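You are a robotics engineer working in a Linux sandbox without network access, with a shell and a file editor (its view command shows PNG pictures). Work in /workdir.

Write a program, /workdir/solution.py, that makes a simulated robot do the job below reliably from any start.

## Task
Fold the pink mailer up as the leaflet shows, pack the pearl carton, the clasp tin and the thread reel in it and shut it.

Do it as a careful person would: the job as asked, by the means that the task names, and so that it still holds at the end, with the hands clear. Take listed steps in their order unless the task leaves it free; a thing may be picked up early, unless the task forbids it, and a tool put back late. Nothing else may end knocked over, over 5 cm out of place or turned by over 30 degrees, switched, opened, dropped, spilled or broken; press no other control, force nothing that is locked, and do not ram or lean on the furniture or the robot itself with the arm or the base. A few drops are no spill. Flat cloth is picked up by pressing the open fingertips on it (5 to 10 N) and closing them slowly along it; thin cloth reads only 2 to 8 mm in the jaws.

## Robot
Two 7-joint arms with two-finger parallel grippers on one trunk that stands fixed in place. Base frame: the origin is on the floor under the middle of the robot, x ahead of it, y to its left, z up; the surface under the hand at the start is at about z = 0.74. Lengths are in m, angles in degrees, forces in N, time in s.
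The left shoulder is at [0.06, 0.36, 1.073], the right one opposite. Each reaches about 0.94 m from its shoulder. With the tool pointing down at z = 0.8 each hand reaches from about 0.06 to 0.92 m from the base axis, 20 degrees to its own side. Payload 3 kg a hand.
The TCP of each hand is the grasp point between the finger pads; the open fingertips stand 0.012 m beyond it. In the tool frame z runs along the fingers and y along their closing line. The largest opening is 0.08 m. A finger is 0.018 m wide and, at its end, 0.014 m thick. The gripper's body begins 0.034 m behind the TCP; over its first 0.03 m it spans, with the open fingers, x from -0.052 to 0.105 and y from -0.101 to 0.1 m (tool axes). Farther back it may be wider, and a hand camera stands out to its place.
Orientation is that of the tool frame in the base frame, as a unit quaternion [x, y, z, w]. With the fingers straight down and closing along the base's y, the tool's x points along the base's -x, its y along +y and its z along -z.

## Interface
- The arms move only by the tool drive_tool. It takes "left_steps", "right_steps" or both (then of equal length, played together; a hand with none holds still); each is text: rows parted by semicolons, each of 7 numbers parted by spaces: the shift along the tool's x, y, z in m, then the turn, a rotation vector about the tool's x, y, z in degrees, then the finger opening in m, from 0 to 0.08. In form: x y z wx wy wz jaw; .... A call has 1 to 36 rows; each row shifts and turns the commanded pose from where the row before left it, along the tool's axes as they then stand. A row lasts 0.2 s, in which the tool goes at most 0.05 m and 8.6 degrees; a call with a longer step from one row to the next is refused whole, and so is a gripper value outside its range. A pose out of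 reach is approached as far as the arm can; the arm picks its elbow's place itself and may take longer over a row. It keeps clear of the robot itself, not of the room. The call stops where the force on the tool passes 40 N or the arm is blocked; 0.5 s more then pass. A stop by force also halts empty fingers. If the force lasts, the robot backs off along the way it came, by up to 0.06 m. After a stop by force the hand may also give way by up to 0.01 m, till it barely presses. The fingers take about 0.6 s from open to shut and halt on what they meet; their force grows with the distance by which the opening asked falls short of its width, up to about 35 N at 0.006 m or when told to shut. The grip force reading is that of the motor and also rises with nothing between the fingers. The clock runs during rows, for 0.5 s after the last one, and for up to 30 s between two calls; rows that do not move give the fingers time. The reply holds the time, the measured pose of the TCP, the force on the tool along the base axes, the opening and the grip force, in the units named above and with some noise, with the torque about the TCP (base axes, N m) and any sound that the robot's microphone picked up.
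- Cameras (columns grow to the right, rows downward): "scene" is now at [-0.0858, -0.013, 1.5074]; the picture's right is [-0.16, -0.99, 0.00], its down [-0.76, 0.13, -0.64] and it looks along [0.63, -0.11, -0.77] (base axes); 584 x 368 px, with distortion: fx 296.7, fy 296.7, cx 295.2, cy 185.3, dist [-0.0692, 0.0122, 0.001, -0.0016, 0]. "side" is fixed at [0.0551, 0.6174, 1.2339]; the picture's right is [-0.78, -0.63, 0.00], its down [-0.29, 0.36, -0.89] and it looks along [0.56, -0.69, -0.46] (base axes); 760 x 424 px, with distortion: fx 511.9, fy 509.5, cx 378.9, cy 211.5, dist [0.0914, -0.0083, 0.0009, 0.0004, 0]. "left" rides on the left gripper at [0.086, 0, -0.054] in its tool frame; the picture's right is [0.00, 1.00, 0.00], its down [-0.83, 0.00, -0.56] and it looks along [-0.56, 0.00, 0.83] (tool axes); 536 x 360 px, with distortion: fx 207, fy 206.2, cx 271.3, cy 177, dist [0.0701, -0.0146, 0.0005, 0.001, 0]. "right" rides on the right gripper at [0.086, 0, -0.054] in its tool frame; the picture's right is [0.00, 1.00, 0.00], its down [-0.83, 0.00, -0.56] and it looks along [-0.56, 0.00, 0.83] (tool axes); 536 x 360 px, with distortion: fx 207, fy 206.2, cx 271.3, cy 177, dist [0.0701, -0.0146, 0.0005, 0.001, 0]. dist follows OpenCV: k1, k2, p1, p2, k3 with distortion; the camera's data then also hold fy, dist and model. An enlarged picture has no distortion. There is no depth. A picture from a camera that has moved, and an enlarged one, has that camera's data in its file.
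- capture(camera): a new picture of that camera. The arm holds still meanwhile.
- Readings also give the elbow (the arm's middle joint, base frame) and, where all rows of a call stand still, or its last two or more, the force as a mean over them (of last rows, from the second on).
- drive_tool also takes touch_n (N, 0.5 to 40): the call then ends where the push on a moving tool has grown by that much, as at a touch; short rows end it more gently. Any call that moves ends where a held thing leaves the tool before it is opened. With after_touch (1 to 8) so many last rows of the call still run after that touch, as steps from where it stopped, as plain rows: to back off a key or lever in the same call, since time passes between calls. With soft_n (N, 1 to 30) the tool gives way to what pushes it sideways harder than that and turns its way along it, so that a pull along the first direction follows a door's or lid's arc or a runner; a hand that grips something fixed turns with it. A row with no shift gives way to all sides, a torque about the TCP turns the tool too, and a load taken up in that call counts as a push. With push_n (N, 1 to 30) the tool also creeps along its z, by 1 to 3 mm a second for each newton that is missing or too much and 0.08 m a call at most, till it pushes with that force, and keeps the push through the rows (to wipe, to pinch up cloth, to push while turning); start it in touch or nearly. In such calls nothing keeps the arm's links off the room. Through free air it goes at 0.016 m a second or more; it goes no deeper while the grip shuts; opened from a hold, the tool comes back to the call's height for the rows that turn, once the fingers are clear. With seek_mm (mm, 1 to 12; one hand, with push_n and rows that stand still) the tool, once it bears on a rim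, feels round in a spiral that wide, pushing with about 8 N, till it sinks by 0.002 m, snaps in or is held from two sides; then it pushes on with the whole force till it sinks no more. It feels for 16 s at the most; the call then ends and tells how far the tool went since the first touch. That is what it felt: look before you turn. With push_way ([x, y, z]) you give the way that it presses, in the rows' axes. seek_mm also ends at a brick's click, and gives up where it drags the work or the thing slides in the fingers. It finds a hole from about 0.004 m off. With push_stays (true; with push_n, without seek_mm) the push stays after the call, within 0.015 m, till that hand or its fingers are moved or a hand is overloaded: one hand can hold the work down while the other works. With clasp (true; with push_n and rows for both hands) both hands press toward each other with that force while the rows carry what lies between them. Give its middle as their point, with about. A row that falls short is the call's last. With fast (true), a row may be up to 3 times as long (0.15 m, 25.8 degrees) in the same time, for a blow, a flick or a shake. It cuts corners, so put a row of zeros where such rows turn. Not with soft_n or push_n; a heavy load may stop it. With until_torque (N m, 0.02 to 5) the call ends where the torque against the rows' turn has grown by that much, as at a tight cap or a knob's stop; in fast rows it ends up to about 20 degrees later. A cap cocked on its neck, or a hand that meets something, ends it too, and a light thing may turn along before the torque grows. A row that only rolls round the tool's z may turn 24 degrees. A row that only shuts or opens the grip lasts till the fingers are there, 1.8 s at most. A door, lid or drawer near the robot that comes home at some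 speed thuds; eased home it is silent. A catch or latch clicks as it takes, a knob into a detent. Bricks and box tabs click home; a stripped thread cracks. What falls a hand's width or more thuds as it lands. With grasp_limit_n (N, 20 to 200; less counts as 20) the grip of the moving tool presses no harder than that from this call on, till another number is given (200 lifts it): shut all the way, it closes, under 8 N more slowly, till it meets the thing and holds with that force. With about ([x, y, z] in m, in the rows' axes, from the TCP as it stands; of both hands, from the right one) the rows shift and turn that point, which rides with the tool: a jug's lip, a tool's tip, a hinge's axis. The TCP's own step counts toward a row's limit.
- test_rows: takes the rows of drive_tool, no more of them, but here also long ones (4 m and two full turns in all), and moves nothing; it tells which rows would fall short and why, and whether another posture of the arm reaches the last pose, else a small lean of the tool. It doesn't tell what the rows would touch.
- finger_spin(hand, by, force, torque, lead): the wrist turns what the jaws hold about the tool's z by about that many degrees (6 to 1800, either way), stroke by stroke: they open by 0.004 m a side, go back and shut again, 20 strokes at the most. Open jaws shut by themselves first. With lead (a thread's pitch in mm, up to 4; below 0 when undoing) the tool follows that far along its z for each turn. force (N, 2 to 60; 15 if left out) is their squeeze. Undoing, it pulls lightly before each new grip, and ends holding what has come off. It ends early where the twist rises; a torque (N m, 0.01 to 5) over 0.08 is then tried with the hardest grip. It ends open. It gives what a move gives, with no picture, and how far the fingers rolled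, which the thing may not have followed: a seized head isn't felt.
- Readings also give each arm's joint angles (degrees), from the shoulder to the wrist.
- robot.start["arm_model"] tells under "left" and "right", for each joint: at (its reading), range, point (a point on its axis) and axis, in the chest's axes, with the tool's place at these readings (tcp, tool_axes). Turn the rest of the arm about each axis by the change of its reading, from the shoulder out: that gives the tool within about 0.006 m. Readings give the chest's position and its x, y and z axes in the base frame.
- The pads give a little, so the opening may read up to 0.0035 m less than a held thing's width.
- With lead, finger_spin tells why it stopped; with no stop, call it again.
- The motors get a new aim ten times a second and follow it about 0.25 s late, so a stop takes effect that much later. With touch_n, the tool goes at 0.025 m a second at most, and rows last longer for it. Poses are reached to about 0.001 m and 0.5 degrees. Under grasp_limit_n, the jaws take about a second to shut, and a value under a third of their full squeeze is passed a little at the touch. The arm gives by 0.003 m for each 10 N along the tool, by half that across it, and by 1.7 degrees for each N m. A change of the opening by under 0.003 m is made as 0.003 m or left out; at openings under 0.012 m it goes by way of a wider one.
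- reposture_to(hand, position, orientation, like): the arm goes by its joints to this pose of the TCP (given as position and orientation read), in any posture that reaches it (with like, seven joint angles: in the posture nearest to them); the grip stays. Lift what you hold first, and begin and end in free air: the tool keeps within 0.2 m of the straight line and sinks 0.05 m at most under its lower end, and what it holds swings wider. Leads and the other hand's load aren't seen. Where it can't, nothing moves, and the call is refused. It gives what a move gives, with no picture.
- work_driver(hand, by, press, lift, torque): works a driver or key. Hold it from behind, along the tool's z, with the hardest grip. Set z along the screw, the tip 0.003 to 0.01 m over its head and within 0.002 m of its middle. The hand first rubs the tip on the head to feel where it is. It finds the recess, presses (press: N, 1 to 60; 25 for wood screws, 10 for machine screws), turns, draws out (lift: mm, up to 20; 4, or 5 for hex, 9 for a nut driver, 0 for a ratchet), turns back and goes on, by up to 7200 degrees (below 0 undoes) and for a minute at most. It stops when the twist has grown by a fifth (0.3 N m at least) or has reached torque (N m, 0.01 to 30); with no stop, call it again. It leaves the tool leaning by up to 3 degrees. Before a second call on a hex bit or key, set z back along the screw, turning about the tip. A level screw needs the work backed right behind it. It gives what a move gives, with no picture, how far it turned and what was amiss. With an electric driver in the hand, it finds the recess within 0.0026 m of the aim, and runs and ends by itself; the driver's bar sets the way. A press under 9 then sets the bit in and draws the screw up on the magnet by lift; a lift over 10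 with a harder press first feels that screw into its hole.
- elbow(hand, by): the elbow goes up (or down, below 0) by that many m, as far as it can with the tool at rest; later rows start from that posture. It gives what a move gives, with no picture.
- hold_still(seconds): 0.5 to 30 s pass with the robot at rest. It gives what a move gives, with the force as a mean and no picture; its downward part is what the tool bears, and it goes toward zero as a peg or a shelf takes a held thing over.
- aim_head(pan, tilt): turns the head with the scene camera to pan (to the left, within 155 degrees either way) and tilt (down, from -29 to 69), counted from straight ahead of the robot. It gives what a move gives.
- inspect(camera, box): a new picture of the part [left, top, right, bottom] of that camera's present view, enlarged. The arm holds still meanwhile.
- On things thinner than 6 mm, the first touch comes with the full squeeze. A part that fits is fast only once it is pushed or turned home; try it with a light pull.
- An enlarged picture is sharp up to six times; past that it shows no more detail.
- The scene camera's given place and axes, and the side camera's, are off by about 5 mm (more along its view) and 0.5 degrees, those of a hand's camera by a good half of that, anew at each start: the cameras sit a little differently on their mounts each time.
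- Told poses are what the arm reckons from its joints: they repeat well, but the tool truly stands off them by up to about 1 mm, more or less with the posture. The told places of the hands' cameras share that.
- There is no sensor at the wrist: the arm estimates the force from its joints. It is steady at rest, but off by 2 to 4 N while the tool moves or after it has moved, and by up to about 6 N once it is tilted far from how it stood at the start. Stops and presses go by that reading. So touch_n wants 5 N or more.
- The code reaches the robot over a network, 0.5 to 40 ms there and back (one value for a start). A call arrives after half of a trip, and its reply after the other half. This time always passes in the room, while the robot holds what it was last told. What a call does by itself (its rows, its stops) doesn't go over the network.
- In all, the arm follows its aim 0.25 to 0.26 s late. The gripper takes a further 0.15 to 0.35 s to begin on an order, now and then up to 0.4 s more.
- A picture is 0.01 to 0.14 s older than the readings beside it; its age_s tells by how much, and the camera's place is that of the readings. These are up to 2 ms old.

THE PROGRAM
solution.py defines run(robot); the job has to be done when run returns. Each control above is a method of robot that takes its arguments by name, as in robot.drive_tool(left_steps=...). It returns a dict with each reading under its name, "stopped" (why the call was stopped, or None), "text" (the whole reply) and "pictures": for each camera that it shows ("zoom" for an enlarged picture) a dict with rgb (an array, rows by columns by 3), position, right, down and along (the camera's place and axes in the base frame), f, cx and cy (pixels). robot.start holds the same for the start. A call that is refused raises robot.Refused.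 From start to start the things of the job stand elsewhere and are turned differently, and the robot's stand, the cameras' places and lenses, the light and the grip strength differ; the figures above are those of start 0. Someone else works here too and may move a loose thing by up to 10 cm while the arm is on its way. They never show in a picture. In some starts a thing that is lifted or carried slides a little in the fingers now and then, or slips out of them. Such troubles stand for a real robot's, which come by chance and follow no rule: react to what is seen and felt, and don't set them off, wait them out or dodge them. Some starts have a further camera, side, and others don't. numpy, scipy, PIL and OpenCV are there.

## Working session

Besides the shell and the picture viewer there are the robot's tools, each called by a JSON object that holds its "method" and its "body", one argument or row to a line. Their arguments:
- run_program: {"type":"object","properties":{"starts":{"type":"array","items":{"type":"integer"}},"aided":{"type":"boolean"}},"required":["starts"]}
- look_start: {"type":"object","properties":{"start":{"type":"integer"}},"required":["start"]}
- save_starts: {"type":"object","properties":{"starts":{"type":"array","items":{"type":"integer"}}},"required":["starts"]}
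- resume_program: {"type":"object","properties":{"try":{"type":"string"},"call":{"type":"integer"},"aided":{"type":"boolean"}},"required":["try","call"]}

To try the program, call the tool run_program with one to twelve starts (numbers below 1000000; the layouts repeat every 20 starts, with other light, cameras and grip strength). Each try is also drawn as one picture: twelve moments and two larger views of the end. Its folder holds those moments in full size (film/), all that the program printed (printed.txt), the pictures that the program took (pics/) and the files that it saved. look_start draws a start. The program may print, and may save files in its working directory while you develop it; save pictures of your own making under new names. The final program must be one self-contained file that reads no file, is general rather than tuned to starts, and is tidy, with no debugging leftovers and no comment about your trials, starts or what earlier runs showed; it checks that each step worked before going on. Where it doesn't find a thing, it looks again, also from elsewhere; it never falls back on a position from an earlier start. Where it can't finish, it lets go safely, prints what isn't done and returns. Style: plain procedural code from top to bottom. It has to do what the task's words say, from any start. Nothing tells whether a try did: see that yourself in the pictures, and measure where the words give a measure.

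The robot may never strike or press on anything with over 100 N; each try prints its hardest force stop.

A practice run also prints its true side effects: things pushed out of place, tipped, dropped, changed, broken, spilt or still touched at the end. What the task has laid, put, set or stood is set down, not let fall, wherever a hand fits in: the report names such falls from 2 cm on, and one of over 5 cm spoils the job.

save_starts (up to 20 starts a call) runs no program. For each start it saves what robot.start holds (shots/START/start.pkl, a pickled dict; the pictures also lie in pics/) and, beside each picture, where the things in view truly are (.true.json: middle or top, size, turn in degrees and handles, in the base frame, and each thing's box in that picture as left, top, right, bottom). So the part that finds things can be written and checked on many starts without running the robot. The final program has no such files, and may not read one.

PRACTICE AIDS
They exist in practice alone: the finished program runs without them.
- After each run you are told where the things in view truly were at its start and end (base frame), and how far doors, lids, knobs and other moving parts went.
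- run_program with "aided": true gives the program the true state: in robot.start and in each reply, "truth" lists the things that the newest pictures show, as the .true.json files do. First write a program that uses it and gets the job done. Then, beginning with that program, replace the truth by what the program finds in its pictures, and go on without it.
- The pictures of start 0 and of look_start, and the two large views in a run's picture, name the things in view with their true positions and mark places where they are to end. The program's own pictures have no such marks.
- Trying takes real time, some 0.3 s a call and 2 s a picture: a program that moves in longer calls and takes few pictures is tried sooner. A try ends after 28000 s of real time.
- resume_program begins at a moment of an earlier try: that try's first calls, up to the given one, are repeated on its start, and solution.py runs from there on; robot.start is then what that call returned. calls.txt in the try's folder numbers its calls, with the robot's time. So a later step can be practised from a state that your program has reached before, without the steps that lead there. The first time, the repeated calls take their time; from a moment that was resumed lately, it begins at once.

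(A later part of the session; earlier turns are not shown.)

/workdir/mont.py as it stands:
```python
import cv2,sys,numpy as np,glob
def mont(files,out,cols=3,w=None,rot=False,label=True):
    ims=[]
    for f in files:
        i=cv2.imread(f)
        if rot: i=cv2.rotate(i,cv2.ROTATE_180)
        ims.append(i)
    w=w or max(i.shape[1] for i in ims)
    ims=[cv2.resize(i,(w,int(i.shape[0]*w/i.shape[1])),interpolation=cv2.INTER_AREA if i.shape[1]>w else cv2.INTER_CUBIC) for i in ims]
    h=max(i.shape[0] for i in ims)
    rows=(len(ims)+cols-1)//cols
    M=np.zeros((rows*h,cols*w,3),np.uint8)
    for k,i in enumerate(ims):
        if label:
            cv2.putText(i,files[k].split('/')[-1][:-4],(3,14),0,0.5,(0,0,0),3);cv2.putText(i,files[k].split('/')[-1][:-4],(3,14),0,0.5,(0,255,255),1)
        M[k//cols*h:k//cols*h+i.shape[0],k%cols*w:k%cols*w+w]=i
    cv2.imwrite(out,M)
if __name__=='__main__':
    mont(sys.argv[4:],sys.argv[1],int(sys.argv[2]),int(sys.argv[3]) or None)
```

View /workdir/pics/a.png

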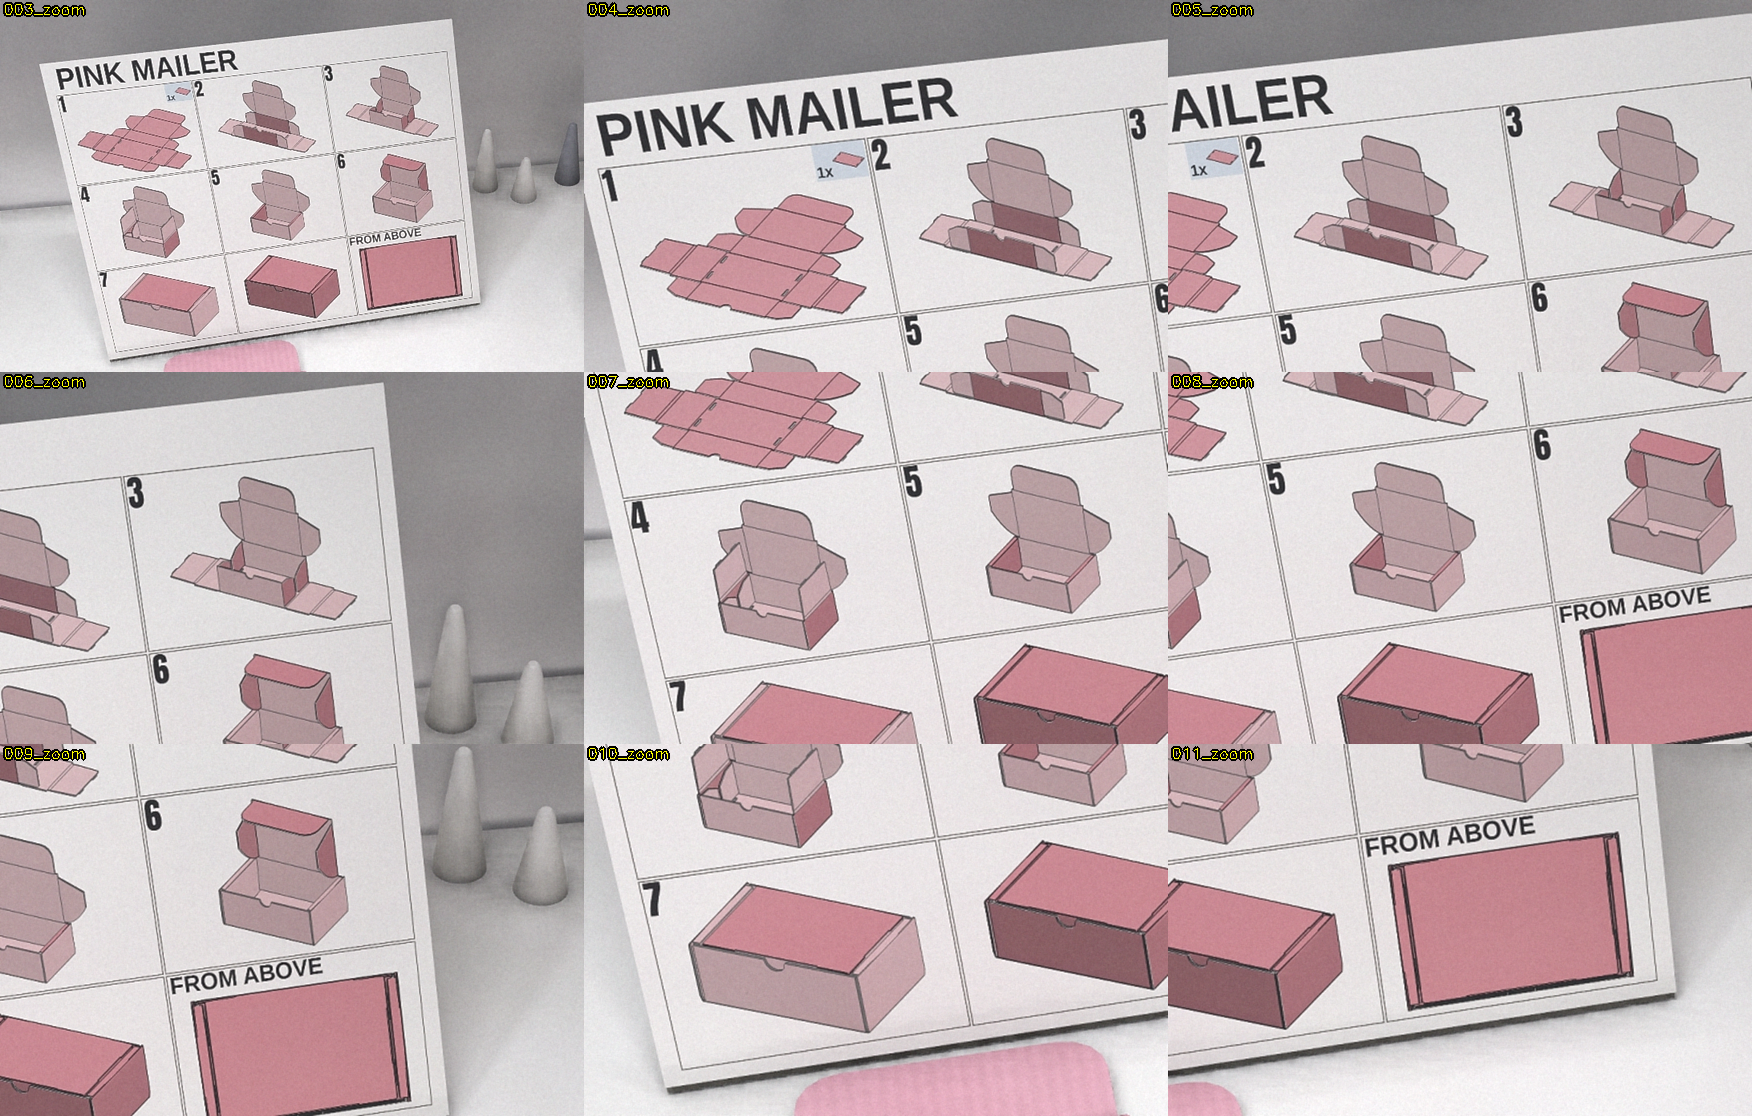

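View /workdir/pics/b.png

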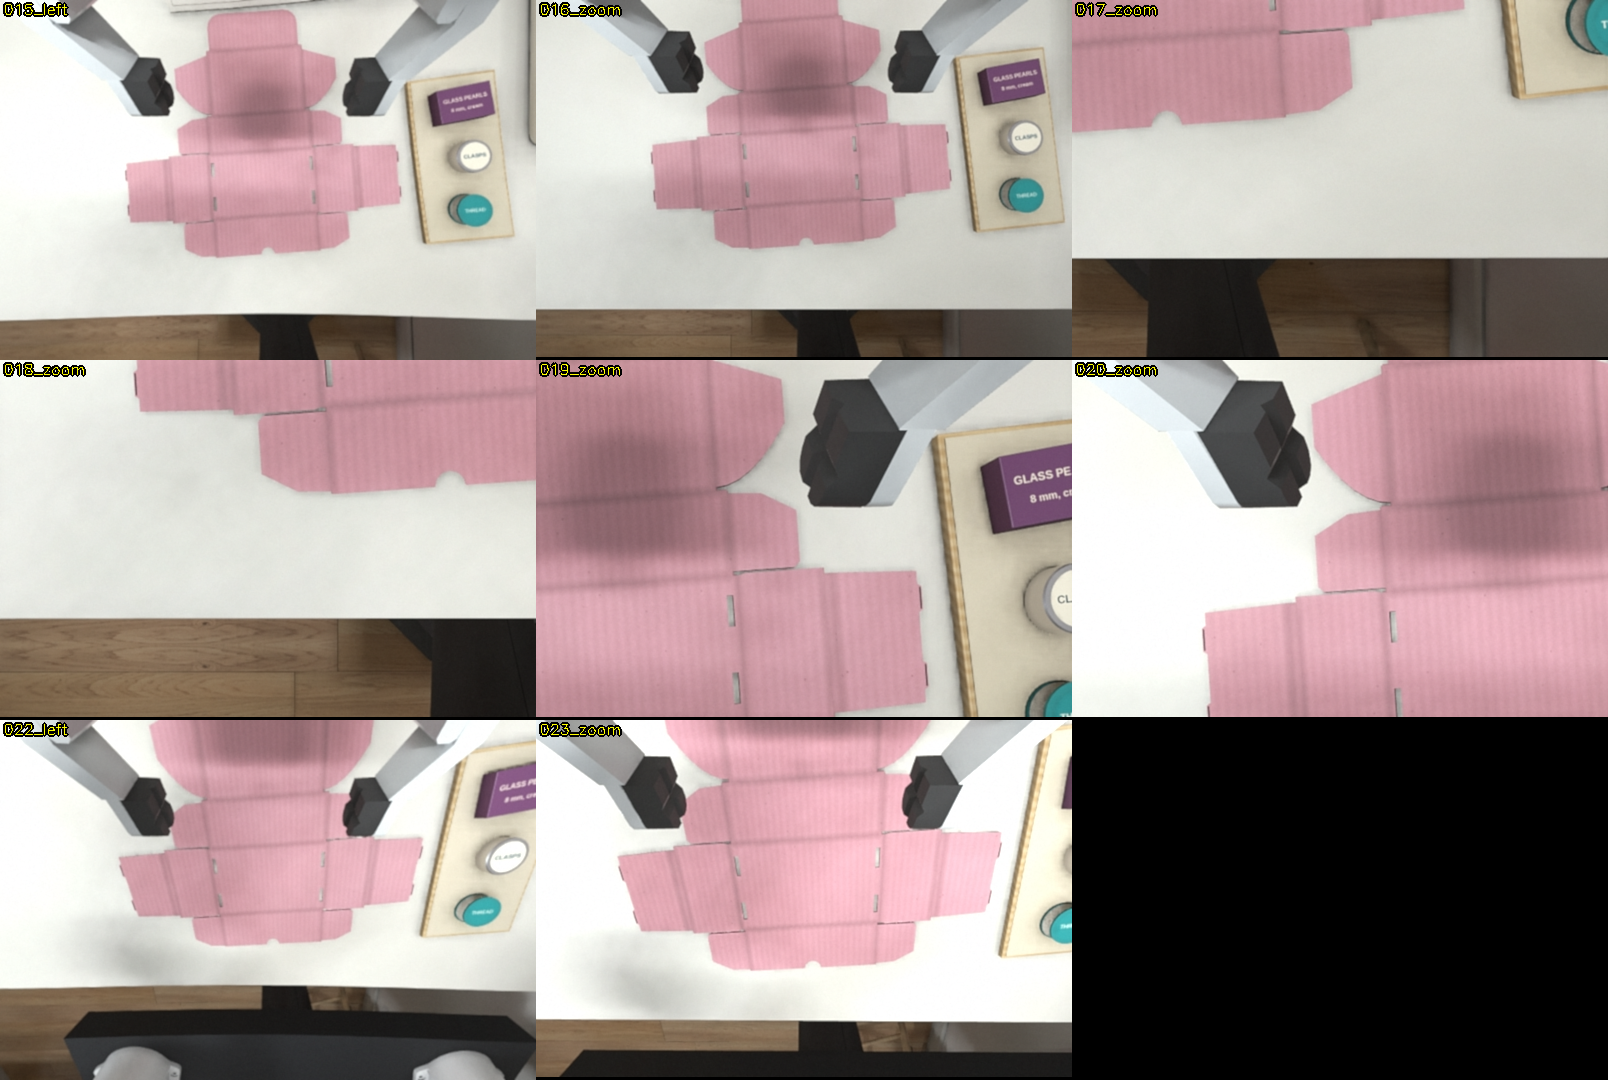

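```bash
cd /workdir; which gcc g++ cc clang rustc go node; python3 -c "
import pkgutil; print([m.name for m in pkgutil.iter_modules() if not m.name.startswith('_') and 'site-packages' in str(m.module_finder.path) or 'dist-packages' in str(m.module_finder.path)])"
mkdir -p exp; cat > lib.py <<'E'
import numpy as np, cv2, pickle
from scipy.spatial.transform import Rotation as Rot
np.set_printoptions(precision=4,suppress=True,linewidth=200)
S={}
LOG=[]
def log(*a):
    with open('log.txt','a') as f: print(*a,file=f)
def init(robot):
    S['robot']=robot; S['st']=robot.start
    for h in ('left','right'):
        S[h]=meas(h)+(S['st'][h+'_finger_gap'],)
def meas(h):
    st=S['st']; return np.array(st[h+'_position']),Rot.from_quat(st[h+'_orientation'])
def force(h): return np.array(S['st'][h+'_contact_force'])
def interp(a,b,n):
    rv=(a[1].inv()*b[1]).as_rotvec()
    return [(a[0]+(b[0]-a[0])*i/n,a[1]*Rot.from_rotvec(rv*i/n),b[2]) for i in range(1,n+1)]
def nsteps(a,b,v=0.04,w=8):
    return int(max(np.linalg.norm(b[0]-a[0])/v,np.degrees((a[1].inv()*b[1]).magnitude())/w))+1
def rows(a,ps):
    out=[]
    for b in ps:
        d=a[1].inv().apply(b[0]-a[0]); w=np.degrees((a[1].inv()*b[1]).as_rotvec())
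        out.append(' '.join('%.6f'%v for v in [*d,*w,min(max(b[2],0),0.08)])); a=b
    return ';'.join(out)
def move(left=None,right=None,v=0.04,w=8,hold=0,**kw):
    """left/right: lists of (p,R,jaw) waypoints of equal length"""
    way={h:(x if isinstance(x,list) else [x]) for h,x in (('left',left),('right',right)) if x is not None}
    cur={h:S[h] for h in way}; seq={h:[] for h in way}
    for i in range(max(len(x) for x in way.values())):
        tg={h:way[h][min(i,len(way[h])-1)] for h in way}
        n=max(nsteps(cur[h],tg[h],v,w) for h in way)
        for h in way: seq[h]+=interp(cur[h],tg[h],n); cur[h]=tg[h]
    for h in way: seq[h]+=[seq[h][-1]]*hold
    N=len(next(iter(seq.values())))
    for k in range(0,N,36):
        args={h+'_steps':rows(S[h],seq[h][k:k+36]) for h in way}
        S['st']=S['robot'].drive_tool(**args,**kw)
        for h in way: S[h]=seq[h][k:k+36][-1]
        if S['st']['stopped']:
            log('STOP',S['st']['stopped'])
            for h in way: S[h]=meas(h)+(S[h][2],)
            return S['st']['stopped']
def truth():
    return {t['name']:t for t in S['st'].get('truth',[])} if not isinstance(S['st'].get('truth'),dict) else {t['name']:t for t in S['st']['truth']['things']}
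def angs():
    T=truth(); o=[]
    for n,t in T.items():
        if 'moves' in t: o.append(''.join(w[0] for w in n.split()[2:]).upper()+'=%.0f'%t['now'])
    m=T.get('pink mailer')
    return ' '.join(sorted(o))+(' M %s %s t%s'%(m['centre'],m['yaw'],m['tilt']) if m else '')
def setM(c=None,yaw=None):
    if c is None:
        m=truth()['pink mailer']; c=m['centre']; yaw=m['yaw']
    S['Mc']=np.array([c[0],c[1],0.74]); S['MR']=Rot.from_euler('z',yaw,degrees=True)
def W(*p): return S['Mc']+S['MR'].apply(np.array(p,float))
def inM(p): return S['MR'].inv().apply(np.array(p)-S['Mc'])
def ori(z,x):
    """tool orientation from its z and (roughly) x axes in the mailer frame"""
    z=np.array(z,float); z/=np.linalg.norm(z); x=np.array(x,float); x-=z*(x@z); x/=np.linalg.norm(x)
    return S['MR']*Rot.from_matrix(np.c_[x,np.cross(z,x),z])
def at(p,R,jaw=0.0,off=(0,0,0.012)):
    """pose that brings tool point off to mailer point p"""
    return W(*p)-R.apply(off),R,jaw
def status(tag=''):
    st=S['st']; s='%-14s t=%.1f'%(tag,st['clock'])
    for h in ('left','right'):
        p,R=meas(h)
        s+=' | %s tip %s e %s F %s g %.4f'%(h[0],np.round(inM(p+R.apply([0,0,.012]))*1000,1),np.round(S['MR'].inv().apply(p-S[h][0])*1000,1),np.round(S['MR'].inv().apply(force(h)),1),st[h+'_finger_gap'])
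    snd=[l for l in st['text'].split('\n') if 'sound' in l or 'hear' in l]
    log(s,*snd); log('      ',angs())
def project(cam,P):
    d=np.atleast_2d(P)-cam['position']; z=d@cam['along']; x=d@cam['right']/z; y=d@cam['down']/z
    if 'dist' in cam:
        k1,k2,p1,p2,k3=cam['dist']; r2=x*x+y*y; f=1+r2*(k1+r2*(k2+r2*k3))
        x,y=x*f+2*p1*x*y+p2*(r2+2*x*x),y*f+p1*(r2+2*y*y)+2*p2*x*y
    return np.c_[cam['f']*x+cam['cx'],cam.get('fy',cam['f'])*y+cam['cy']]
CAM={}
def shot(cam,p=None,r=0.2):
    rb=S['robot']
    if cam not in CAM and cam in rb.start['pictures']: CAM[cam]=rb.start['pictures'][cam]
    if p is None or cam not in CAM or cam in('left','right'):
        S['st']=rb.capture(camera=cam); CAM[cam]=S['st']['pictures'][cam]
        if p is None: return CAM[cam]
    c=CAM[cam]; u=project(c,W(*p))[0]; s=c['f']*r/((W(*p)-c['position'])@c['along']); h,w=c['rgb'].shape[:2]
    box=[int(max(0,u[0]-s)),int(max(0,u[1]-s*h/w)),int(min(w,u[0]+s)),int(min(h,u[1]+s*h/w))]
    S['st']=rb.inspect(camera=cam,box=box); return S['st']['pictures']['zoom']
def sd(a): return np.sin(np.radians(a))
def cd(a): return np.cos(np.radians(a))
E
cat > mk.sh <<'E'
#!/bin/bash
cat /workdir/lib.py "$@" > /workdir/solution.py; python3 -m py_compile /workdir/solution.py
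E
cat > last.sh <<'E'
#!/bin/bash
# last.sh cols width : show log and make a montage of the newest run
R=$(ls -dt /workdir/runs/* | head -1); echo $R
cat $R/log.txt 2>/dev/null || cat $R/*/log.txt
F=$(ls $R/pics/*.png | grep -v '/000_'); [ -n "$F" ] && python3 /workdir/mont.py /workdir/pics/a.png ${1:-3} ${2:-560} $F
E
chmod +x mk.sh last.sh
cat > exp/e1.py <<'E'
def run(robot):
    init(robot); setM(); status('start')
    Rr=ori([0,0,-1],[0,-1,0])
    move(left=at((-0.27,0,0.1),Rr),right=at((0.03,0,0.05),Rr)); status('above')
    shot('side',(-0.27,0,0.16),0.13); status('shot')
    shot('side',(0.03,0,0.08),0.1)
    move(right=at((0.03,0,0.008),Rr)); status('near')
    r=move(right=at((0.03,0,-0.004),Rr),touch_n=5,v=0.001); status('touch'); log(S['st']['text'])
    move(right=S['right'],hold=3); status('zero')
    move(right=at((0.03,0,0.01),Rr)); 
    for z in (0.004,0.003,0.002,0.001,0.0,-0.001,-0.002):
        move(right=at((0.03,0,z),Rr),hold=3); status('z %.4f'%z)
    move(right=S['right'],hold=3); status('zero')
    move(left=at((-0.24,0,0.01),Rr)); 
    for z in (0.002,0.001,0.0,-0.001,-0.002,-0.003,0.001):
        move(left=at((-0.24,0,z),Rr),hold=3); status('z %.4f'%z)
    shot('side',(-0.23,0,0.01),0.05)
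E
./mk.sh exp/e1.py
```

```text
['OpenGL', 'PIL', 'absl', 'etils', 'fsspec', 'glfw', 'importlib_resources', 'mujoco', 'numpy', 'scipy', 'typing_extensions', 'zipp']which: no gcc in (/usr/local/sbin:/usr/local/bin:/usr/sbin:/usr/bin:/sbin:/bin)
which: no g++ in (/usr/local/sbin:/usr/local/bin:/usr/sbin:/usr/bin:/sbin:/bin)
which: no cc in (/usr/local/sbin:/usr/local/bin:/usr/sbin:/usr/bin:/sbin:/bin)
which: no clang in (/usr/local/sbin:/usr/local/bin:/usr/sbin:/usr/bin:/sbin:/bin)
which: no rustc in (/usr/local/sbin:/usr/local/bin:/usr/sbin:/usr/bin:/sbin:/bin)
which: no go in (/usr/local/sbin:/usr/local/bin:/usr/sbin:/usr/bin:/sbin:/bin)
which: no node in (/usr/local/sbin:/usr/local/bin:/usr/sbin:/usr/bin:/sbin:/bin)
```

{"method": "run_program", "body": {
  "starts": [0],
  "aided": true
}}

```text
start 0: the program crashed; ended at 3 s after 2 calls; force stops 0; side effects: none; picture: runs/003_start0/film.png
truly, at the start (base frame, m): pink mailer middle [0.509, 0.07, 0.741], turned -86.0 degrees; pearl carton middle [0.628, -0.228, 0.759], turned -80.0 degrees; pink mailer inside top [0.513, 0.07, 0.743], turned -86.0 degrees; clasp tin middle [0.549, -0.242, 0.758], turned -84.0 degrees; thread reel middle [0.469, -0.242, 0.758], turned -84.0 degrees; beige project board middle [0.549, -0.237, 0.745], turned -84.0 degrees; pink mailer right inner wall middle [0.522, -0.119, 0.741], turned to 0.0 degrees (shut 90.0, open 0.0); pink mailer back wall middle [0.595, 0.075, 0.741], turned to -0.0 degrees (shut 90.0, open 0.0); pink mailer left back ear middle [0.586, 0.184, 0.741], turned to 0.0 degrees (shut 90.0, open 0.0); pink mailer right wall top middle [0.52, -0.085, 0.741], turned to 0.0 degrees (shut 90.0, open 0.0); pink mailer left lid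 wing middle [0.672, 0.181, 0.741], turned to 0.0 degrees (shut 90.0, open 0.0); pink mailer left outer wall middle [0.501, 0.189, 0.741], turned to -0.0 degrees (shut 90.0, open 0.0); pink mailer lid middle [0.678, 0.081, 0.741], turned to -0.0 degrees (shut 90.0, open 0.0); teal t-shirt middle [0.706, -0.462, 0.776], its own corners (two of the hem, then the upper outer ends) [[0.71, -0.541, 0.745], [0.702, -0.469, 0.745], [0.804, -0.412, 0.745], [0.629, -0.516, 0.745]], the middle of its top edge [0.729, -0.378, 0.749], 20% lying open; pink mailer left wall top middle [0.499, 0.224, 0.741], turned to 0.0 degrees (shut 90.0, open 0.0); pink mailer right front ear middle [0.433, -0.045, 0.741], turned to -0.0 degrees (shut 90.0, open 0.0)
truly, at the end (base frame, m): pink mailer middle [0.509, 0.07, 0.741], turned -86.0 degrees; pearl carton middle [0.628, -0.228, 0.759], turned -80.0 degrees; pink mailer inside top [0.513, 0.07, 0.743], turned -86.0 degrees; clasp tin middle [0.549, -0.242, 0.758], turned -84.0 degrees; thread reel middle [0.469, -0.242, 0.758], turned -84.0 degrees; pink mailer right outer wall middle [0.518, -0.05, 0.741], turned to -0.0 degrees (shut 90.0, open 0.0); pink mailer front wall middle [0.424, 0.064, 0.741], turned to 0.0 degrees (shut 90.0, open 0.0); pink mailer back wall middle [0.595, 0.075, 0.741], turned to -0.0 degrees (shut 90.0, open 0.0); pink mailer right back ear middle [0.601, -0.033, 0.741], turned to 0.0 degrees (shut 90.0, open 0.0); pink mailer right front ear middle [0.433, -0.045, 0.741], turned to -0.0 degrees (shut 90.0, open 0.0); pink mailer left inner wall middle [0.496, 0.258, 0.741], turned to 0.0 degrees (shut 90.0, open 0.0); pink mailer right wall top middle [0.52, -0.085, 0.741], turned to 0.0 degrees (shut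 90.0, open 0.0); pink mailer left wall top middle [0.499, 0.224, 0.741], turned to 0.0 degrees (shut 90.0, open 0.0); pink mailer left outer wall middle [0.501, 0.189, 0.741], turned to -0.0 degrees (shut 90.0, open 0.0); pink mailer right inner wall middle [0.522, -0.119, 0.741], turned to 0.0 degrees (shut 90.0, open 0.0); pink mailer left back ear middle [0.586, 0.184, 0.741], turned to 0.0 degrees (shut 90.0, open 0.0)
truly, parts that move: pink mailer right inner wall turns from 90 (shut) to 0 (open) degrees: 0 at the start, 0 to 0 on the way, 0 at the end; pink mailer back wall turns from 90 (shut) to 0 (open) degrees: -0 at the start, -0 to -0 on the way, -0 at the end; pink mailer left back ear turns from 90 (shut) to 0 (open) degrees: 0 at the start, 0 to 0 on the way, 0 at the end; pink mailer right wall top turns from 90 (shut) to 0 (open) degrees: 0 at the start, 0 to 0 on the way, 0 at the end; pink mailer left lid wing turns from 90 (shut) to 0 (open) degrees: 0 at the start, 0 to 0 on the way, 0 at the end; pink mailer left outer wall turns from 90 (shut) to 0 (open) degrees: -0 at the start, -0 to -0 on the way, -0 at the end; pink mailer lid turns from 90 (shut) to 0 (open) degrees: -0 at the start, -0 to -0 on the way, -0 at the end; pink mailer left wall top turns from 90 (shut) to 0 (open) degrees: 0 at the start, 0 to 0 on the way, 0 at the end
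Traceback (most recent call last):
  File "solution.py", line 94, in run
    shot('side',(-0.27,0,0.16),0.13); status('shot')
                                      ~~~~~~^^^^^^^^
  File "solution.py", line 66, in status
    st=S['st']; s='%-14s t=%.1f'%(tag,st['clock'])
                                      ~~^^^^^^^^^
KeyError: 'clock'
```

```bash
cd /workdir; ./last.sh 2 760
```

```text
/workdir/runs/003_start0
start          t=0.0 | l tip [-51.8  79.8 331.6] e [0. 0. 0.] F [0. 0. 0.] g 0.0800 | r tip [390.  -85.1 235.4] e [0. 0. 0.] F [0. 0. 0.] g 0.0800
       BW=-0 L=-0 LBE=0 LLW=0 LOW=-0 LWT=0 RFE=-0 RIW=0 RWT=0 M [0.509, 0.07, 0.741] -86.0 t0
above          t=3.1 | l tip [-269.9    0.6   99.9] e [ 0.2  0.6 -0.1] F [-2.  -0.4  0.1] g 0.0000 | r tip [30.2  0.2 49.3] e [ 0.2  0.2 -0.7] F [ 0.7 -0.2  1. ] g 0.0000
       BW=-0 FW=0 LBE=0 LIW=0 LOW=-0 LWT=0 RBE=0 RFE=-0 RIW=0 ROW=-0 RWT=0 M [0.509, 0.07, 0.741] -86.0 t0
```

View /workdir/pics/a.png

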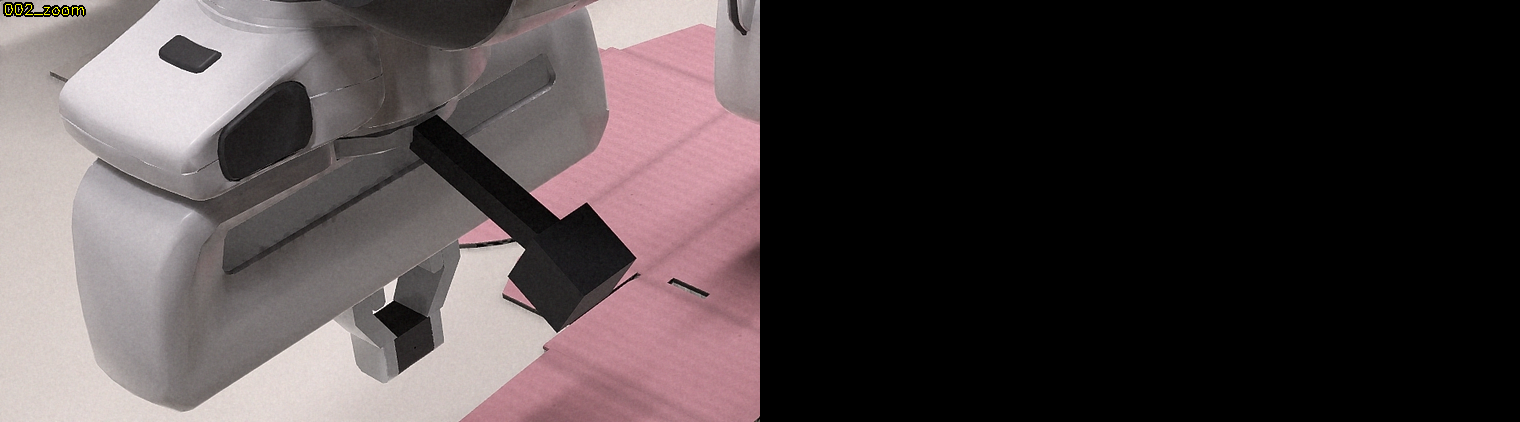

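```bash
cd /workdir; python3 - <<'E'
s=open('lib.py').read()
s=s.replace("S['st']=rb.capture(camera=cam); CAM[cam]=S['st']['pictures'][cam]","r_=rb.capture(camera=cam); CAM[cam]=r_['pictures'][cam]; S['st']=dict(S['st'],truth=r_.get('truth',[]))")
s=s.replace("S['st']=rb.inspect(camera=cam,box=box); return S['st']['pictures']['zoom']","r_=rb.inspect(camera=cam,box=box); S['st']=dict(S['st'],truth=r_.get('truth',[])); return r_['pictures']['zoom']")
open('lib.py','w').write(s)
E
./mk.sh exp/e1.py
```

```text
(no output)
```

{"method": "run_program", "body": {
  "starts": [0],
  "aided": true
}}

```text
start 0: the program ran to its end; ended at 29 s after 24 calls; force stops 0; side effects: mailer is still touched; picture: runs/004_start0/film.png
truly, at the start (base frame, m): pink mailer middle [0.509, 0.07, 0.741], turned -86.0 degrees; pearl carton middle [0.628, -0.228, 0.759], turned -80.0 degrees; pink mailer inside top [0.513, 0.07, 0.743], turned -86.0 degrees; clasp tin middle [0.549, -0.242, 0.758], turned -84.0 degrees; thread reel middle [0.469, -0.242, 0.758], turned -84.0 degrees; beige project board middle [0.549, -0.237, 0.745], turned -84.0 degrees; pink mailer right inner wall middle [0.522, -0.119, 0.741], turned to 0.0 degrees (shut 90.0, open 0.0); pink mailer back wall middle [0.595, 0.075, 0.741], turned to -0.0 degrees (shut 90.0, open 0.0); pink mailer left back ear middle [0.586, 0.184, 0.741], turned to 0.0 degrees (shut 90.0, open 0.0); pink mailer right wall top middle [0.52, -0.085, 0.741], turned to 0.0 degrees (shut 90.0, open 0.0); pink mailer left lid wing middle [0.672, 0.181, 0.741], turned to 0.0 degrees (shut 90.0, open 0.0); pink mailer left outer wall middle [0.501, 0.189, 0.741], turned to -0.0 degrees (shut 90.0,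 open 0.0); pink mailer lid middle [0.678, 0.081, 0.741], turned to -0.0 degrees (shut 90.0, open 0.0); teal t-shirt middle [0.706, -0.462, 0.776], its own corners (two of the hem, then the upper outer ends) [[0.71, -0.541, 0.745], [0.702, -0.469, 0.745], [0.804, -0.412, 0.745], [0.629, -0.516, 0.745]], the middle of its top edge [0.729, -0.378, 0.749], 20% lying open; pink mailer left wall top middle [0.499, 0.224, 0.741], turned to 0.0 degrees (shut 90.0, open 0.0); pink mailer right front ear middle [0.433, -0.045, 0.741], turned to -0.0 degrees (shut 90.0, open 0.0)
truly, at the end (base frame, m): pink mailer middle [0.51, 0.07, 0.741], turned -86.0 degrees; pearl carton middle [0.628, -0.228, 0.759], turned -80.0 degrees; pink mailer inside top [0.514, 0.07, 0.743], turned -86.0 degrees; clasp tin middle [0.549, -0.242, 0.758], turned -84.0 degrees; thread reel middle [0.469, -0.242, 0.758], turned -84.0 degrees; pink mailer left inner wall middle [0.497, 0.259, 0.742], turned to -0.0 degrees (shut 90.0, open 0.0); pink mailer left wall top middle [0.499, 0.225, 0.742], turned to -0.0 degrees (shut 90.0, open 0.0); pink mailer right outer wall middle [0.518, -0.05, 0.742], turned to 0.0 degrees (shut 90.0, open 0.0); pink mailer back wall middle [0.595, 0.076, 0.741], turned to 0.0 degrees (shut 90.0, open 0.0); pink mailer front wall middle [0.425, 0.064, 0.742], turned to 0.0 degrees (shut 90.0, open 0.0); pink mailer right back ear middle [0.601, -0.033, 0.742], turned to 0.0 degrees (shut 90.0, open 0.0); pink mailer right front ear middle [0.433, -0.044, 0.742], turned to 0.0 degrees (shut 90.0, open 0.0); pink mailer left outer wall middle [0.502, 0.19, 0.742], turned to 0.0 degrees (shut 90.0, open 0.0); pink mailer right wall top middle [0.52, -0.084, 0.742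], turned to -0.0 degrees (shut 90.0, open 0.0); pink mailer left front ear middle [0.418, 0.173, 0.742], turned to 0.0 degrees (shut 90.0, open 0.0); pink mailer left back ear middle [0.586, 0.184, 0.742], turned to 0.0 degrees (shut 90.0, open 0.0)
truly, parts that move: pink mailer right inner wall turns from 90 (shut) to 0 (open) degrees: 0 at the start, 0 to 0 on the way, -0 at the end; pink mailer back wall turns from 90 (shut) to 0 (open) degrees: -0 at the start, -0 to -0 on the way, 0 at the end; pink mailer left back ear turns from 90 (shut) to 0 (open) degrees: 0 at the start, 0 to 0 on the way, 0 at the end; pink mailer right wall top turns from 90 (shut) to 0 (open) degrees: 0 at the start, 0 to 0 on the way, -0 at the end; pink mailer left lid wing turns from 90 (shut) to 0 (open) degrees: 0 at the start, 0 to 0 on the way, 0 at the end; pink mailer left outer wall turns from 90 (shut) to 0 (open) degrees: -0 at the start, -0 to -0 on the way, 0 at the end; pink mailer lid turns from 90 (shut) to 0 (open) degrees: -0 at the start, -0 to -0 on the way, -0 at the end; pink mailer left wall top turns from 90 (shut) to 0 (open) degrees: 0 at the start, 0 to 0 on the way, -0 at the end
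```

```bash
cd /workdir; ./last.sh 2 760 | grep -v '^       '
```

```text
/workdir/runs/004_start0
start          t=0.0 | l tip [-51.8  79.8 331.6] e [0. 0. 0.] F [0. 0. 0.] g 0.0800 | r tip [390.  -85.1 235.4] e [0. 0. 0.] F [0. 0. 0.] g 0.0800
above          t=3.1 | l tip [-269.9    0.6   99.9] e [ 0.2  0.6 -0.1] F [-2.  -0.4  0.1] g 0.0000 | r tip [30.2  0.2 49.3] e [ 0.2  0.2 -0.7] F [ 0.7 -0.2  1. ] g 0.0000
shot           t=3.1 | l tip [-269.9    0.6   99.9] e [ 0.2  0.6 -0.1] F [-2.  -0.4  0.1] g 0.0000 | r tip [30.2  0.2 49.3] e [ 0.2  0.2 -0.7] F [ 0.7 -0.2  1. ] g 0.0000
near           t=4.1 | l tip [-270.     0.5  100. ] e [0.1 0.5 0. ] F [-2.7 -1.4 -1. ] g 0.0000 | r tip [29.6 -0.3  7.5] e [-0.4 -0.3 -0.5] F [-0.2 -0.9  1.1] g 0.0000
STOP stopped in row 7 (right hand): the force on the tool changed by as much as was asked; the commanded pose now lies on the row's line, as far along as the tool got
touch          t=6.0 | l tip [-270.     0.6   99.9] e [ 0.1  0.6 -0.1] F [-2.5 -1.2 -0.7] g 0.0000 | r tip [29.7 -0.2  3. ] e [0. 0. 0.] F [-0.3 -0.5 -0.1] g 0.0000
clock: 6.0
left_position: [0.4908, 0.3393, 0.8519]
left_orientation: [-0.033, 0.999, 0.003, 0.0]
left_contact_force: [-1.4, 2.4, -0.7]
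left_torque: [-0.16, -0.4, 0.01]
left_finger_gap: 0.0
left_grip_force: 22.9
left_joint angles: [7.2, 6.0, -4.2, 150.6, 0.4, 23.5, 6.3]
left_elbow: [0.1751, 0.3518, 1.379]
right_position: [0.5109, 0.0404, 0.755]
right_orientation: [-0.033, 0.999, 0.0, 0.0]
right_contact_force: [-0.5, 0.3, -0.1]
right_torque: [-0.07, -0.03, 0.05]
right_finger_gap: 0.0
right_grip_force: 24.8
right_joint angles: [28.1, 40.5, 12.8, 112.5, -17.4, 28.8, 49.4]
right_elbow: [0.2872, -0.2181, 1.261]
right joints allow a turn about the tool's z of: [120.0, -280.0]
chest position: [-0.0001, 0.0002, 1.073]
chest axes: [[1.0, 0.0, 0.0], [0.0, 1.0, 0.0], [0.0, 0.0, 1.0]]
head pan, tilt: [-9.4, 50.0]
stopped in row 7 (right hand): the force on the tool changed by as much as was asked; the commanded pose now lies on the row's line, as far along as the tool got
zero           t=7.3 | l tip [-270.     0.6   99.9] e [ 0.1  0.6 -0.1] F [-2.5 -1.2 -0.7] g 0.0000 | r tip [29.7 -0.1  3. ] e [0.  0.1 0. ] F [-0.3 -0.3 -0.1] g 0.0000
z 0.0040       t=9.3 | l tip [-270.     0.6   99.9] e [ 0.1  0.6 -0.1] F [-2.6 -1.1 -0.7] g 0.0000 | r tip [30.3  0.6  4.4] e [0.3 0.6 0.4] F [-0.6 -0.7  0.6] g 0.0000
z 0.0030       t=10.6 | l tip [-270.     0.6   99.9] e [ 0.1  0.6 -0.1] F [-2.5 -1.2 -0.7] g 0.0000 | r tip [30.6  0.4  3.4] e [0.6 0.4 0.4] F [-0.3 -0.7  0.6] g 0.0000
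z 0.0020       t=11.9 | l tip [-270.     0.6   99.9] e [ 0.1  0.6 -0.1] F [-2.5 -1.2 -0.7] g 0.0000 | r tip [30.5  0.4  2.9] e [0.5 0.4 0.9] F [-0.4 -0.9  3.3] g 0.0000
z 0.0010       t=13.2 | l tip [-270.     0.6  100. ] e [0.1 0.6 0. ] F [-2.6 -1.1 -0.7] g 0.0000 | r tip [30.5  0.4  2.9] e [0.5 0.4 1.9] F [ 0.6 -1.7  6. ] g 0.0000
z 0.0000       t=14.6 | l tip [-270.     0.5  100. ] e [0.1 0.5 0. ] F [-2.5 -1.2 -0.7] g 0.0000 | r tip [30.5  0.4  2.9] e [0.5 0.4 2.9] F [ 1.2 -2.6  8.2] g 0.0000
z -0.0010      t=15.9 | l tip [-270.     0.5  100. ] e [0.1 0.5 0. ] F [-2.6 -1.1 -0.7] g 0.0000 | r tip [30.4  0.4  2.8] e [0.4 0.4 3.8] F [ 1.7 -3.  10.2] g 0.0000
z -0.0020      t=17.2 | l tip [-270.     0.5  100.1] e [0.1 0.5 0.1] F [-2.7 -1.2 -0.7] g 0.0000 | r tip [30.2  0.7  2.8] e [0.2 0.7 4.8] F [ 2.1 -3.3 12.3] g 0.0000
zero           t=18.5 | l tip [-270.     0.4  100. ] e [0.1 0.4 0. ] F [-2.7 -1.2 -0.7] g 0.0000 | r tip [30.2  0.7  2.8] e [0.2 0.7 4.8] F [ 1.9 -3.3 12.4] g 0.0000
z 0.0020       t=20.9 | l tip [-240.5    0.6    1.8] e [-0.4  0.6 -0.2] F [-0.3  0.3  1.2] g 0.0000 | r tip [30.1  0.8  2.8] e [0.1 0.8 4.8] F [ 2.8 -1.9 12.1] g 0.0000
z 0.0010       t=22.2 | l tip [-240.3    0.4    1.1] e [-0.3  0.4  0.1] F [-3.7  0.6  0.6] g 0.0000 | r tip [30.1  0.8  2.8] e [0.1 0.8 4.8] F [ 2.5 -1.8 12. ] g 0.0000
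z 0.0000       t=23.6 | l tip [-240.3    0.2    0. ] e [-0.3  0.2  0. ] F [-3.4 -1.1  0.9] g 0.0000 | r tip [30.1  0.8  2.8] e [0.1 0.8 4.8] F [ 2.8 -1.9 12. ] g 0.0000
z -0.0010      t=24.9 | l tip [-240.3    0.2   -0.2] e [-0.3  0.2  0.8] F [-4.   0.3  2.5] g 0.0000 | r tip [30.1  0.8  2.8] e [0.1 0.8 4.8] F [ 2.5 -1.8 11.9] g 0.0000
z -0.0020      t=26.2 | l tip [-240.3    0.2   -0.2] e [-0.3  0.2  1.8] F [-4.4 -0.7  5.7] g 0.0000 | r tip [30.1  0.8  2.8] e [0.1 0.8 4.8] F [ 2.6 -1.7 11.8] g 0.0000
z -0.0030      t=27.5 | l tip [-240.3    0.2   -0.2] e [-0.3  0.2  2.8] F [-4.6 -1.7  8.5] g 0.0000 | r tip [30.1  0.8  2.8] e [0.1 0.8 4.8] F [ 2.3 -1.5 11.6] g 0.0000
z 0.0010       t=28.8 | l tip [-240.3    0.1    0.9] e [-0.2  0.1 -0.1] F [-3.1  0.6 -0.2] g 0.0000 | r tip [30.1  0.8  2.8] e [0.1 0.8 4.8] F [ 2.6 -1.9 12. ] g 0.0000
```

View /workdir/pics/a.png

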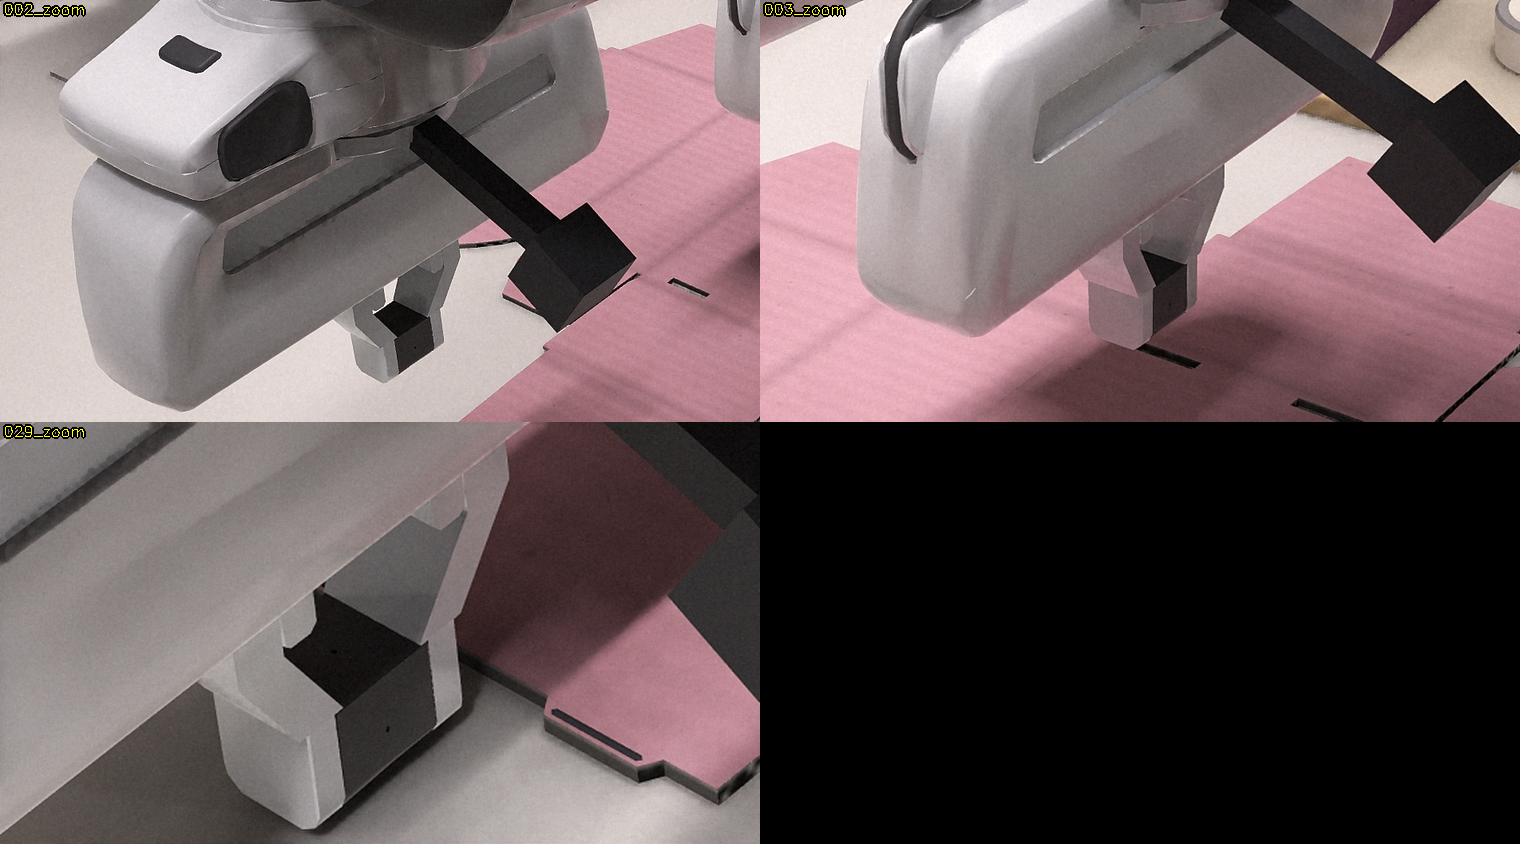

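```bash
cd /workdir; cat > exp/e2.py <<'E'
def run(robot):
    init(robot); setM(); status('start')
    Rl=ori([0,0,-1],[0,-1,0]); Rr=ori([0,0,-1],[1,0,0])
    X=-0.045; L=0.063
    def P(th,i):
        if th<=90: return at((X,-0.054-(L*cd(th)+0.0015*sd(th))-0.009+i,max(0.0004,L*sd(th)-0.008*min(1,th/90)**2)),Rl)
        r=0.052
        return at((X,-0.054-(r*cd(th)+0.0015*sd(th))-0.009,r*sd(th)+0.0015-0.0015*cd(th)),Rl)
    move(left=at((X,-0.135,0.08),Rl),right=at((0.135,0,0.08),Rr))
    move(left=at((X,-0.135,0.005),Rl),right=at((0.135,0,0.006),Rr))
    move(left=P(0,-0.004),right=at((0.135,0,-0.001),Rr),v=0.004); status('down')
    for i in (-0.001,0,0.0005,0.001,0.0015):
        move(left=P(0,i)); status('i %.4f'%i)
    a=0
    for tgt in (20,45,70,90,110,130,150):
        move(left=[P(a,-0.004),P(a,0.0015)],v=0.004); status('engage')
        for th0 in np.arange(a,tgt,20):
            move(left=[P(t,0.0015) for t in np.linspace(th0,min(th0+20,tgt),6)[1:]]); status('at %d'%min(th0+20,tgt))
        shot('side',(0,-0.06,0.03),0.13)
        if tgt>90: move(left=[P(t,0) for t in np.linspace(tgt,90,6)])
        p=S['left']; move(left=(p[0]+S['MR'].apply([0,-0.075,0]),p[1],0),hold=5); shot('side',(0,-0.06,0.03),0.13); status('released')
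        a=truth()['pink mailer front wall']['now']
        move(left=P(a,-0.01))
E
./mk.sh exp/e2.py
```

```text
(no output)
```

{"method": "run_program", "body": {
  "starts": [0],
  "aided": true
}}

```text
start 0: the program ran to its end; ended at 95 s after 80 calls; force stops 2, the hardest at 64 N; side effects: none; picture: runs/005_start0/film.png
truly, at the start (base frame, m): pink mailer middle [0.509, 0.07, 0.741], turned -86.0 degrees; pearl carton middle [0.628, -0.228, 0.759], turned -80.0 degrees; pink mailer inside top [0.513, 0.07, 0.743], turned -86.0 degrees; clasp tin middle [0.549, -0.242, 0.758], turned -84.0 degrees; thread reel middle [0.469, -0.242, 0.758], turned -84.0 degrees; beige project board middle [0.549, -0.237, 0.745], turned -84.0 degrees; pink mailer right inner wall middle [0.522, -0.119, 0.741], turned to 0.0 degrees (shut 90.0, open 0.0); pink mailer back wall middle [0.595, 0.075, 0.741], turned to -0.0 degrees (shut 90.0, open 0.0); pink mailer left back ear middle [0.586, 0.184, 0.741], turned to 0.0 degrees (shut 90.0, open 0.0); pink mailer right wall top middle [0.52, -0.085, 0.741], turned to 0.0 degrees (shut 90.0, open 0.0); pink mailer left lid wing middle [0.672, 0.181, 0.741], turned to 0.0 degrees (shut 90.0, open 0.0); pink mailer left outer wall middle [0.501, 0.189, 0.741], turned to -0.0 degrees (shut 90.0, open 0.0); pink mailer lid middle [0.678, 0.081, 0.741], turned to -0.0 degrees (shut 90.0, open 0.0); teal t-shirt middle [0.706, -0.462, 0.776], its own corners (two of the hem, then the upper outer ends) [[0.71, -0.541, 0.745], [0.702, -0.469, 0.745], [0.804, -0.412, 0.745], [0.629, -0.516, 0.745]], the middle of its top edge [0.729, -0.378, 0.749], 20% lying open; pink mailer left wall top middle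 [0.499, 0.224, 0.741], turned to 0.0 degrees (shut 90.0, open 0.0); pink mailer right front ear middle [0.433, -0.045, 0.741], turned to -0.0 degrees (shut 90.0, open 0.0)
truly, at the end (base frame, m): pink mailer middle [0.513, 0.07, 0.742], turned -86.0 degrees; pearl carton middle [0.628, -0.228, 0.759], turned -80.0 degrees; pink mailer inside top [0.517, 0.071, 0.743], turned -86.0 degrees; clasp tin middle [0.549, -0.242, 0.758], turned -84.0 degrees; thread reel middle [0.469, -0.242, 0.758], turned -84.0 degrees; pink mailer right outer wall middle [0.521, -0.049, 0.742], turned to -0.0 degrees (shut 90.0, open 0.0); pink mailer right wall top middle [0.524, -0.084, 0.742], turned to 0.2 degrees (shut 90.0, open 0.0); pink mailer right inner wall middle [0.526, -0.118, 0.742], turned to -0.0 degrees (shut 90.0, open 0.0); pink mailer front wall middle [0.428, 0.064, 0.742], turned to 0.1 degrees (shut 90.0, open 0.0); pink mailer left front ear middle [0.421, 0.173, 0.742], turned to -0.0 degrees (shut 90.0, open 0.0); pink mailer right front ear middle [0.437, -0.044, 0.742], turned to 0.0 degrees (shut 90.0, open 0.0); pink mailer right back ear middle [0.605, -0.032, 0.742], turned to 0.0 degrees (shut 90.0, open 0.0); pink mailer left outer wall middle [0.504, 0.19, 0.742], turned to 0.0 degrees (shut 90.0, open 0.0); pink mailer back wall middle [0.598, 0.077, 0.742], turned to -0.0 degrees (shut 90.0, open 0.0); beige project board middle [0.549, -0.237, 0.745], turned -84.0 degrees; pink mailer right lid wing middle [0.689, -0.017, 0.742], turned to 0.0 degrees (shut 90.0, open 0.0)
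truly, parts that move: pink mailer right inner wall turns from 90 (shut) to 0 (open) degrees: 0 at the start, 0 to 0 on the way, -0 at the end; pink mailer back wall turns from 90 (shut) to 0 (open) degrees: -0 at the start, -0 to -0 on the way, -0 at the end; pink mailer left back ear turns from 90 (shut) to 0 (open) degrees: 0 at the start, 0 to 0 on the way, 0 at the end; pink mailer right wall top turns from 90 (shut) to 0 (open) degrees: 0 at the start, 0 to 0.2 on the way, 0.2 at the end; pink mailer left lid wing turns from 90 (shut) to 0 (open) degrees: 0 at the start, 0 to 0 on the way, 0 at the end; pink mailer left outer wall turns from 90 (shut) to 0 (open) degrees: -0 at the start, -0 to -0 on the way, 0 at the end; pink mailer lid turns from 90 (shut) to 0 (open) degrees: -0 at the start, -0 to -0 on the way, -0 at the end; pink mailer left wall top turns from 90 (shut) to 0 (open) degrees: 0 at the start, 0 to 0 on the way, -0 at the end
```

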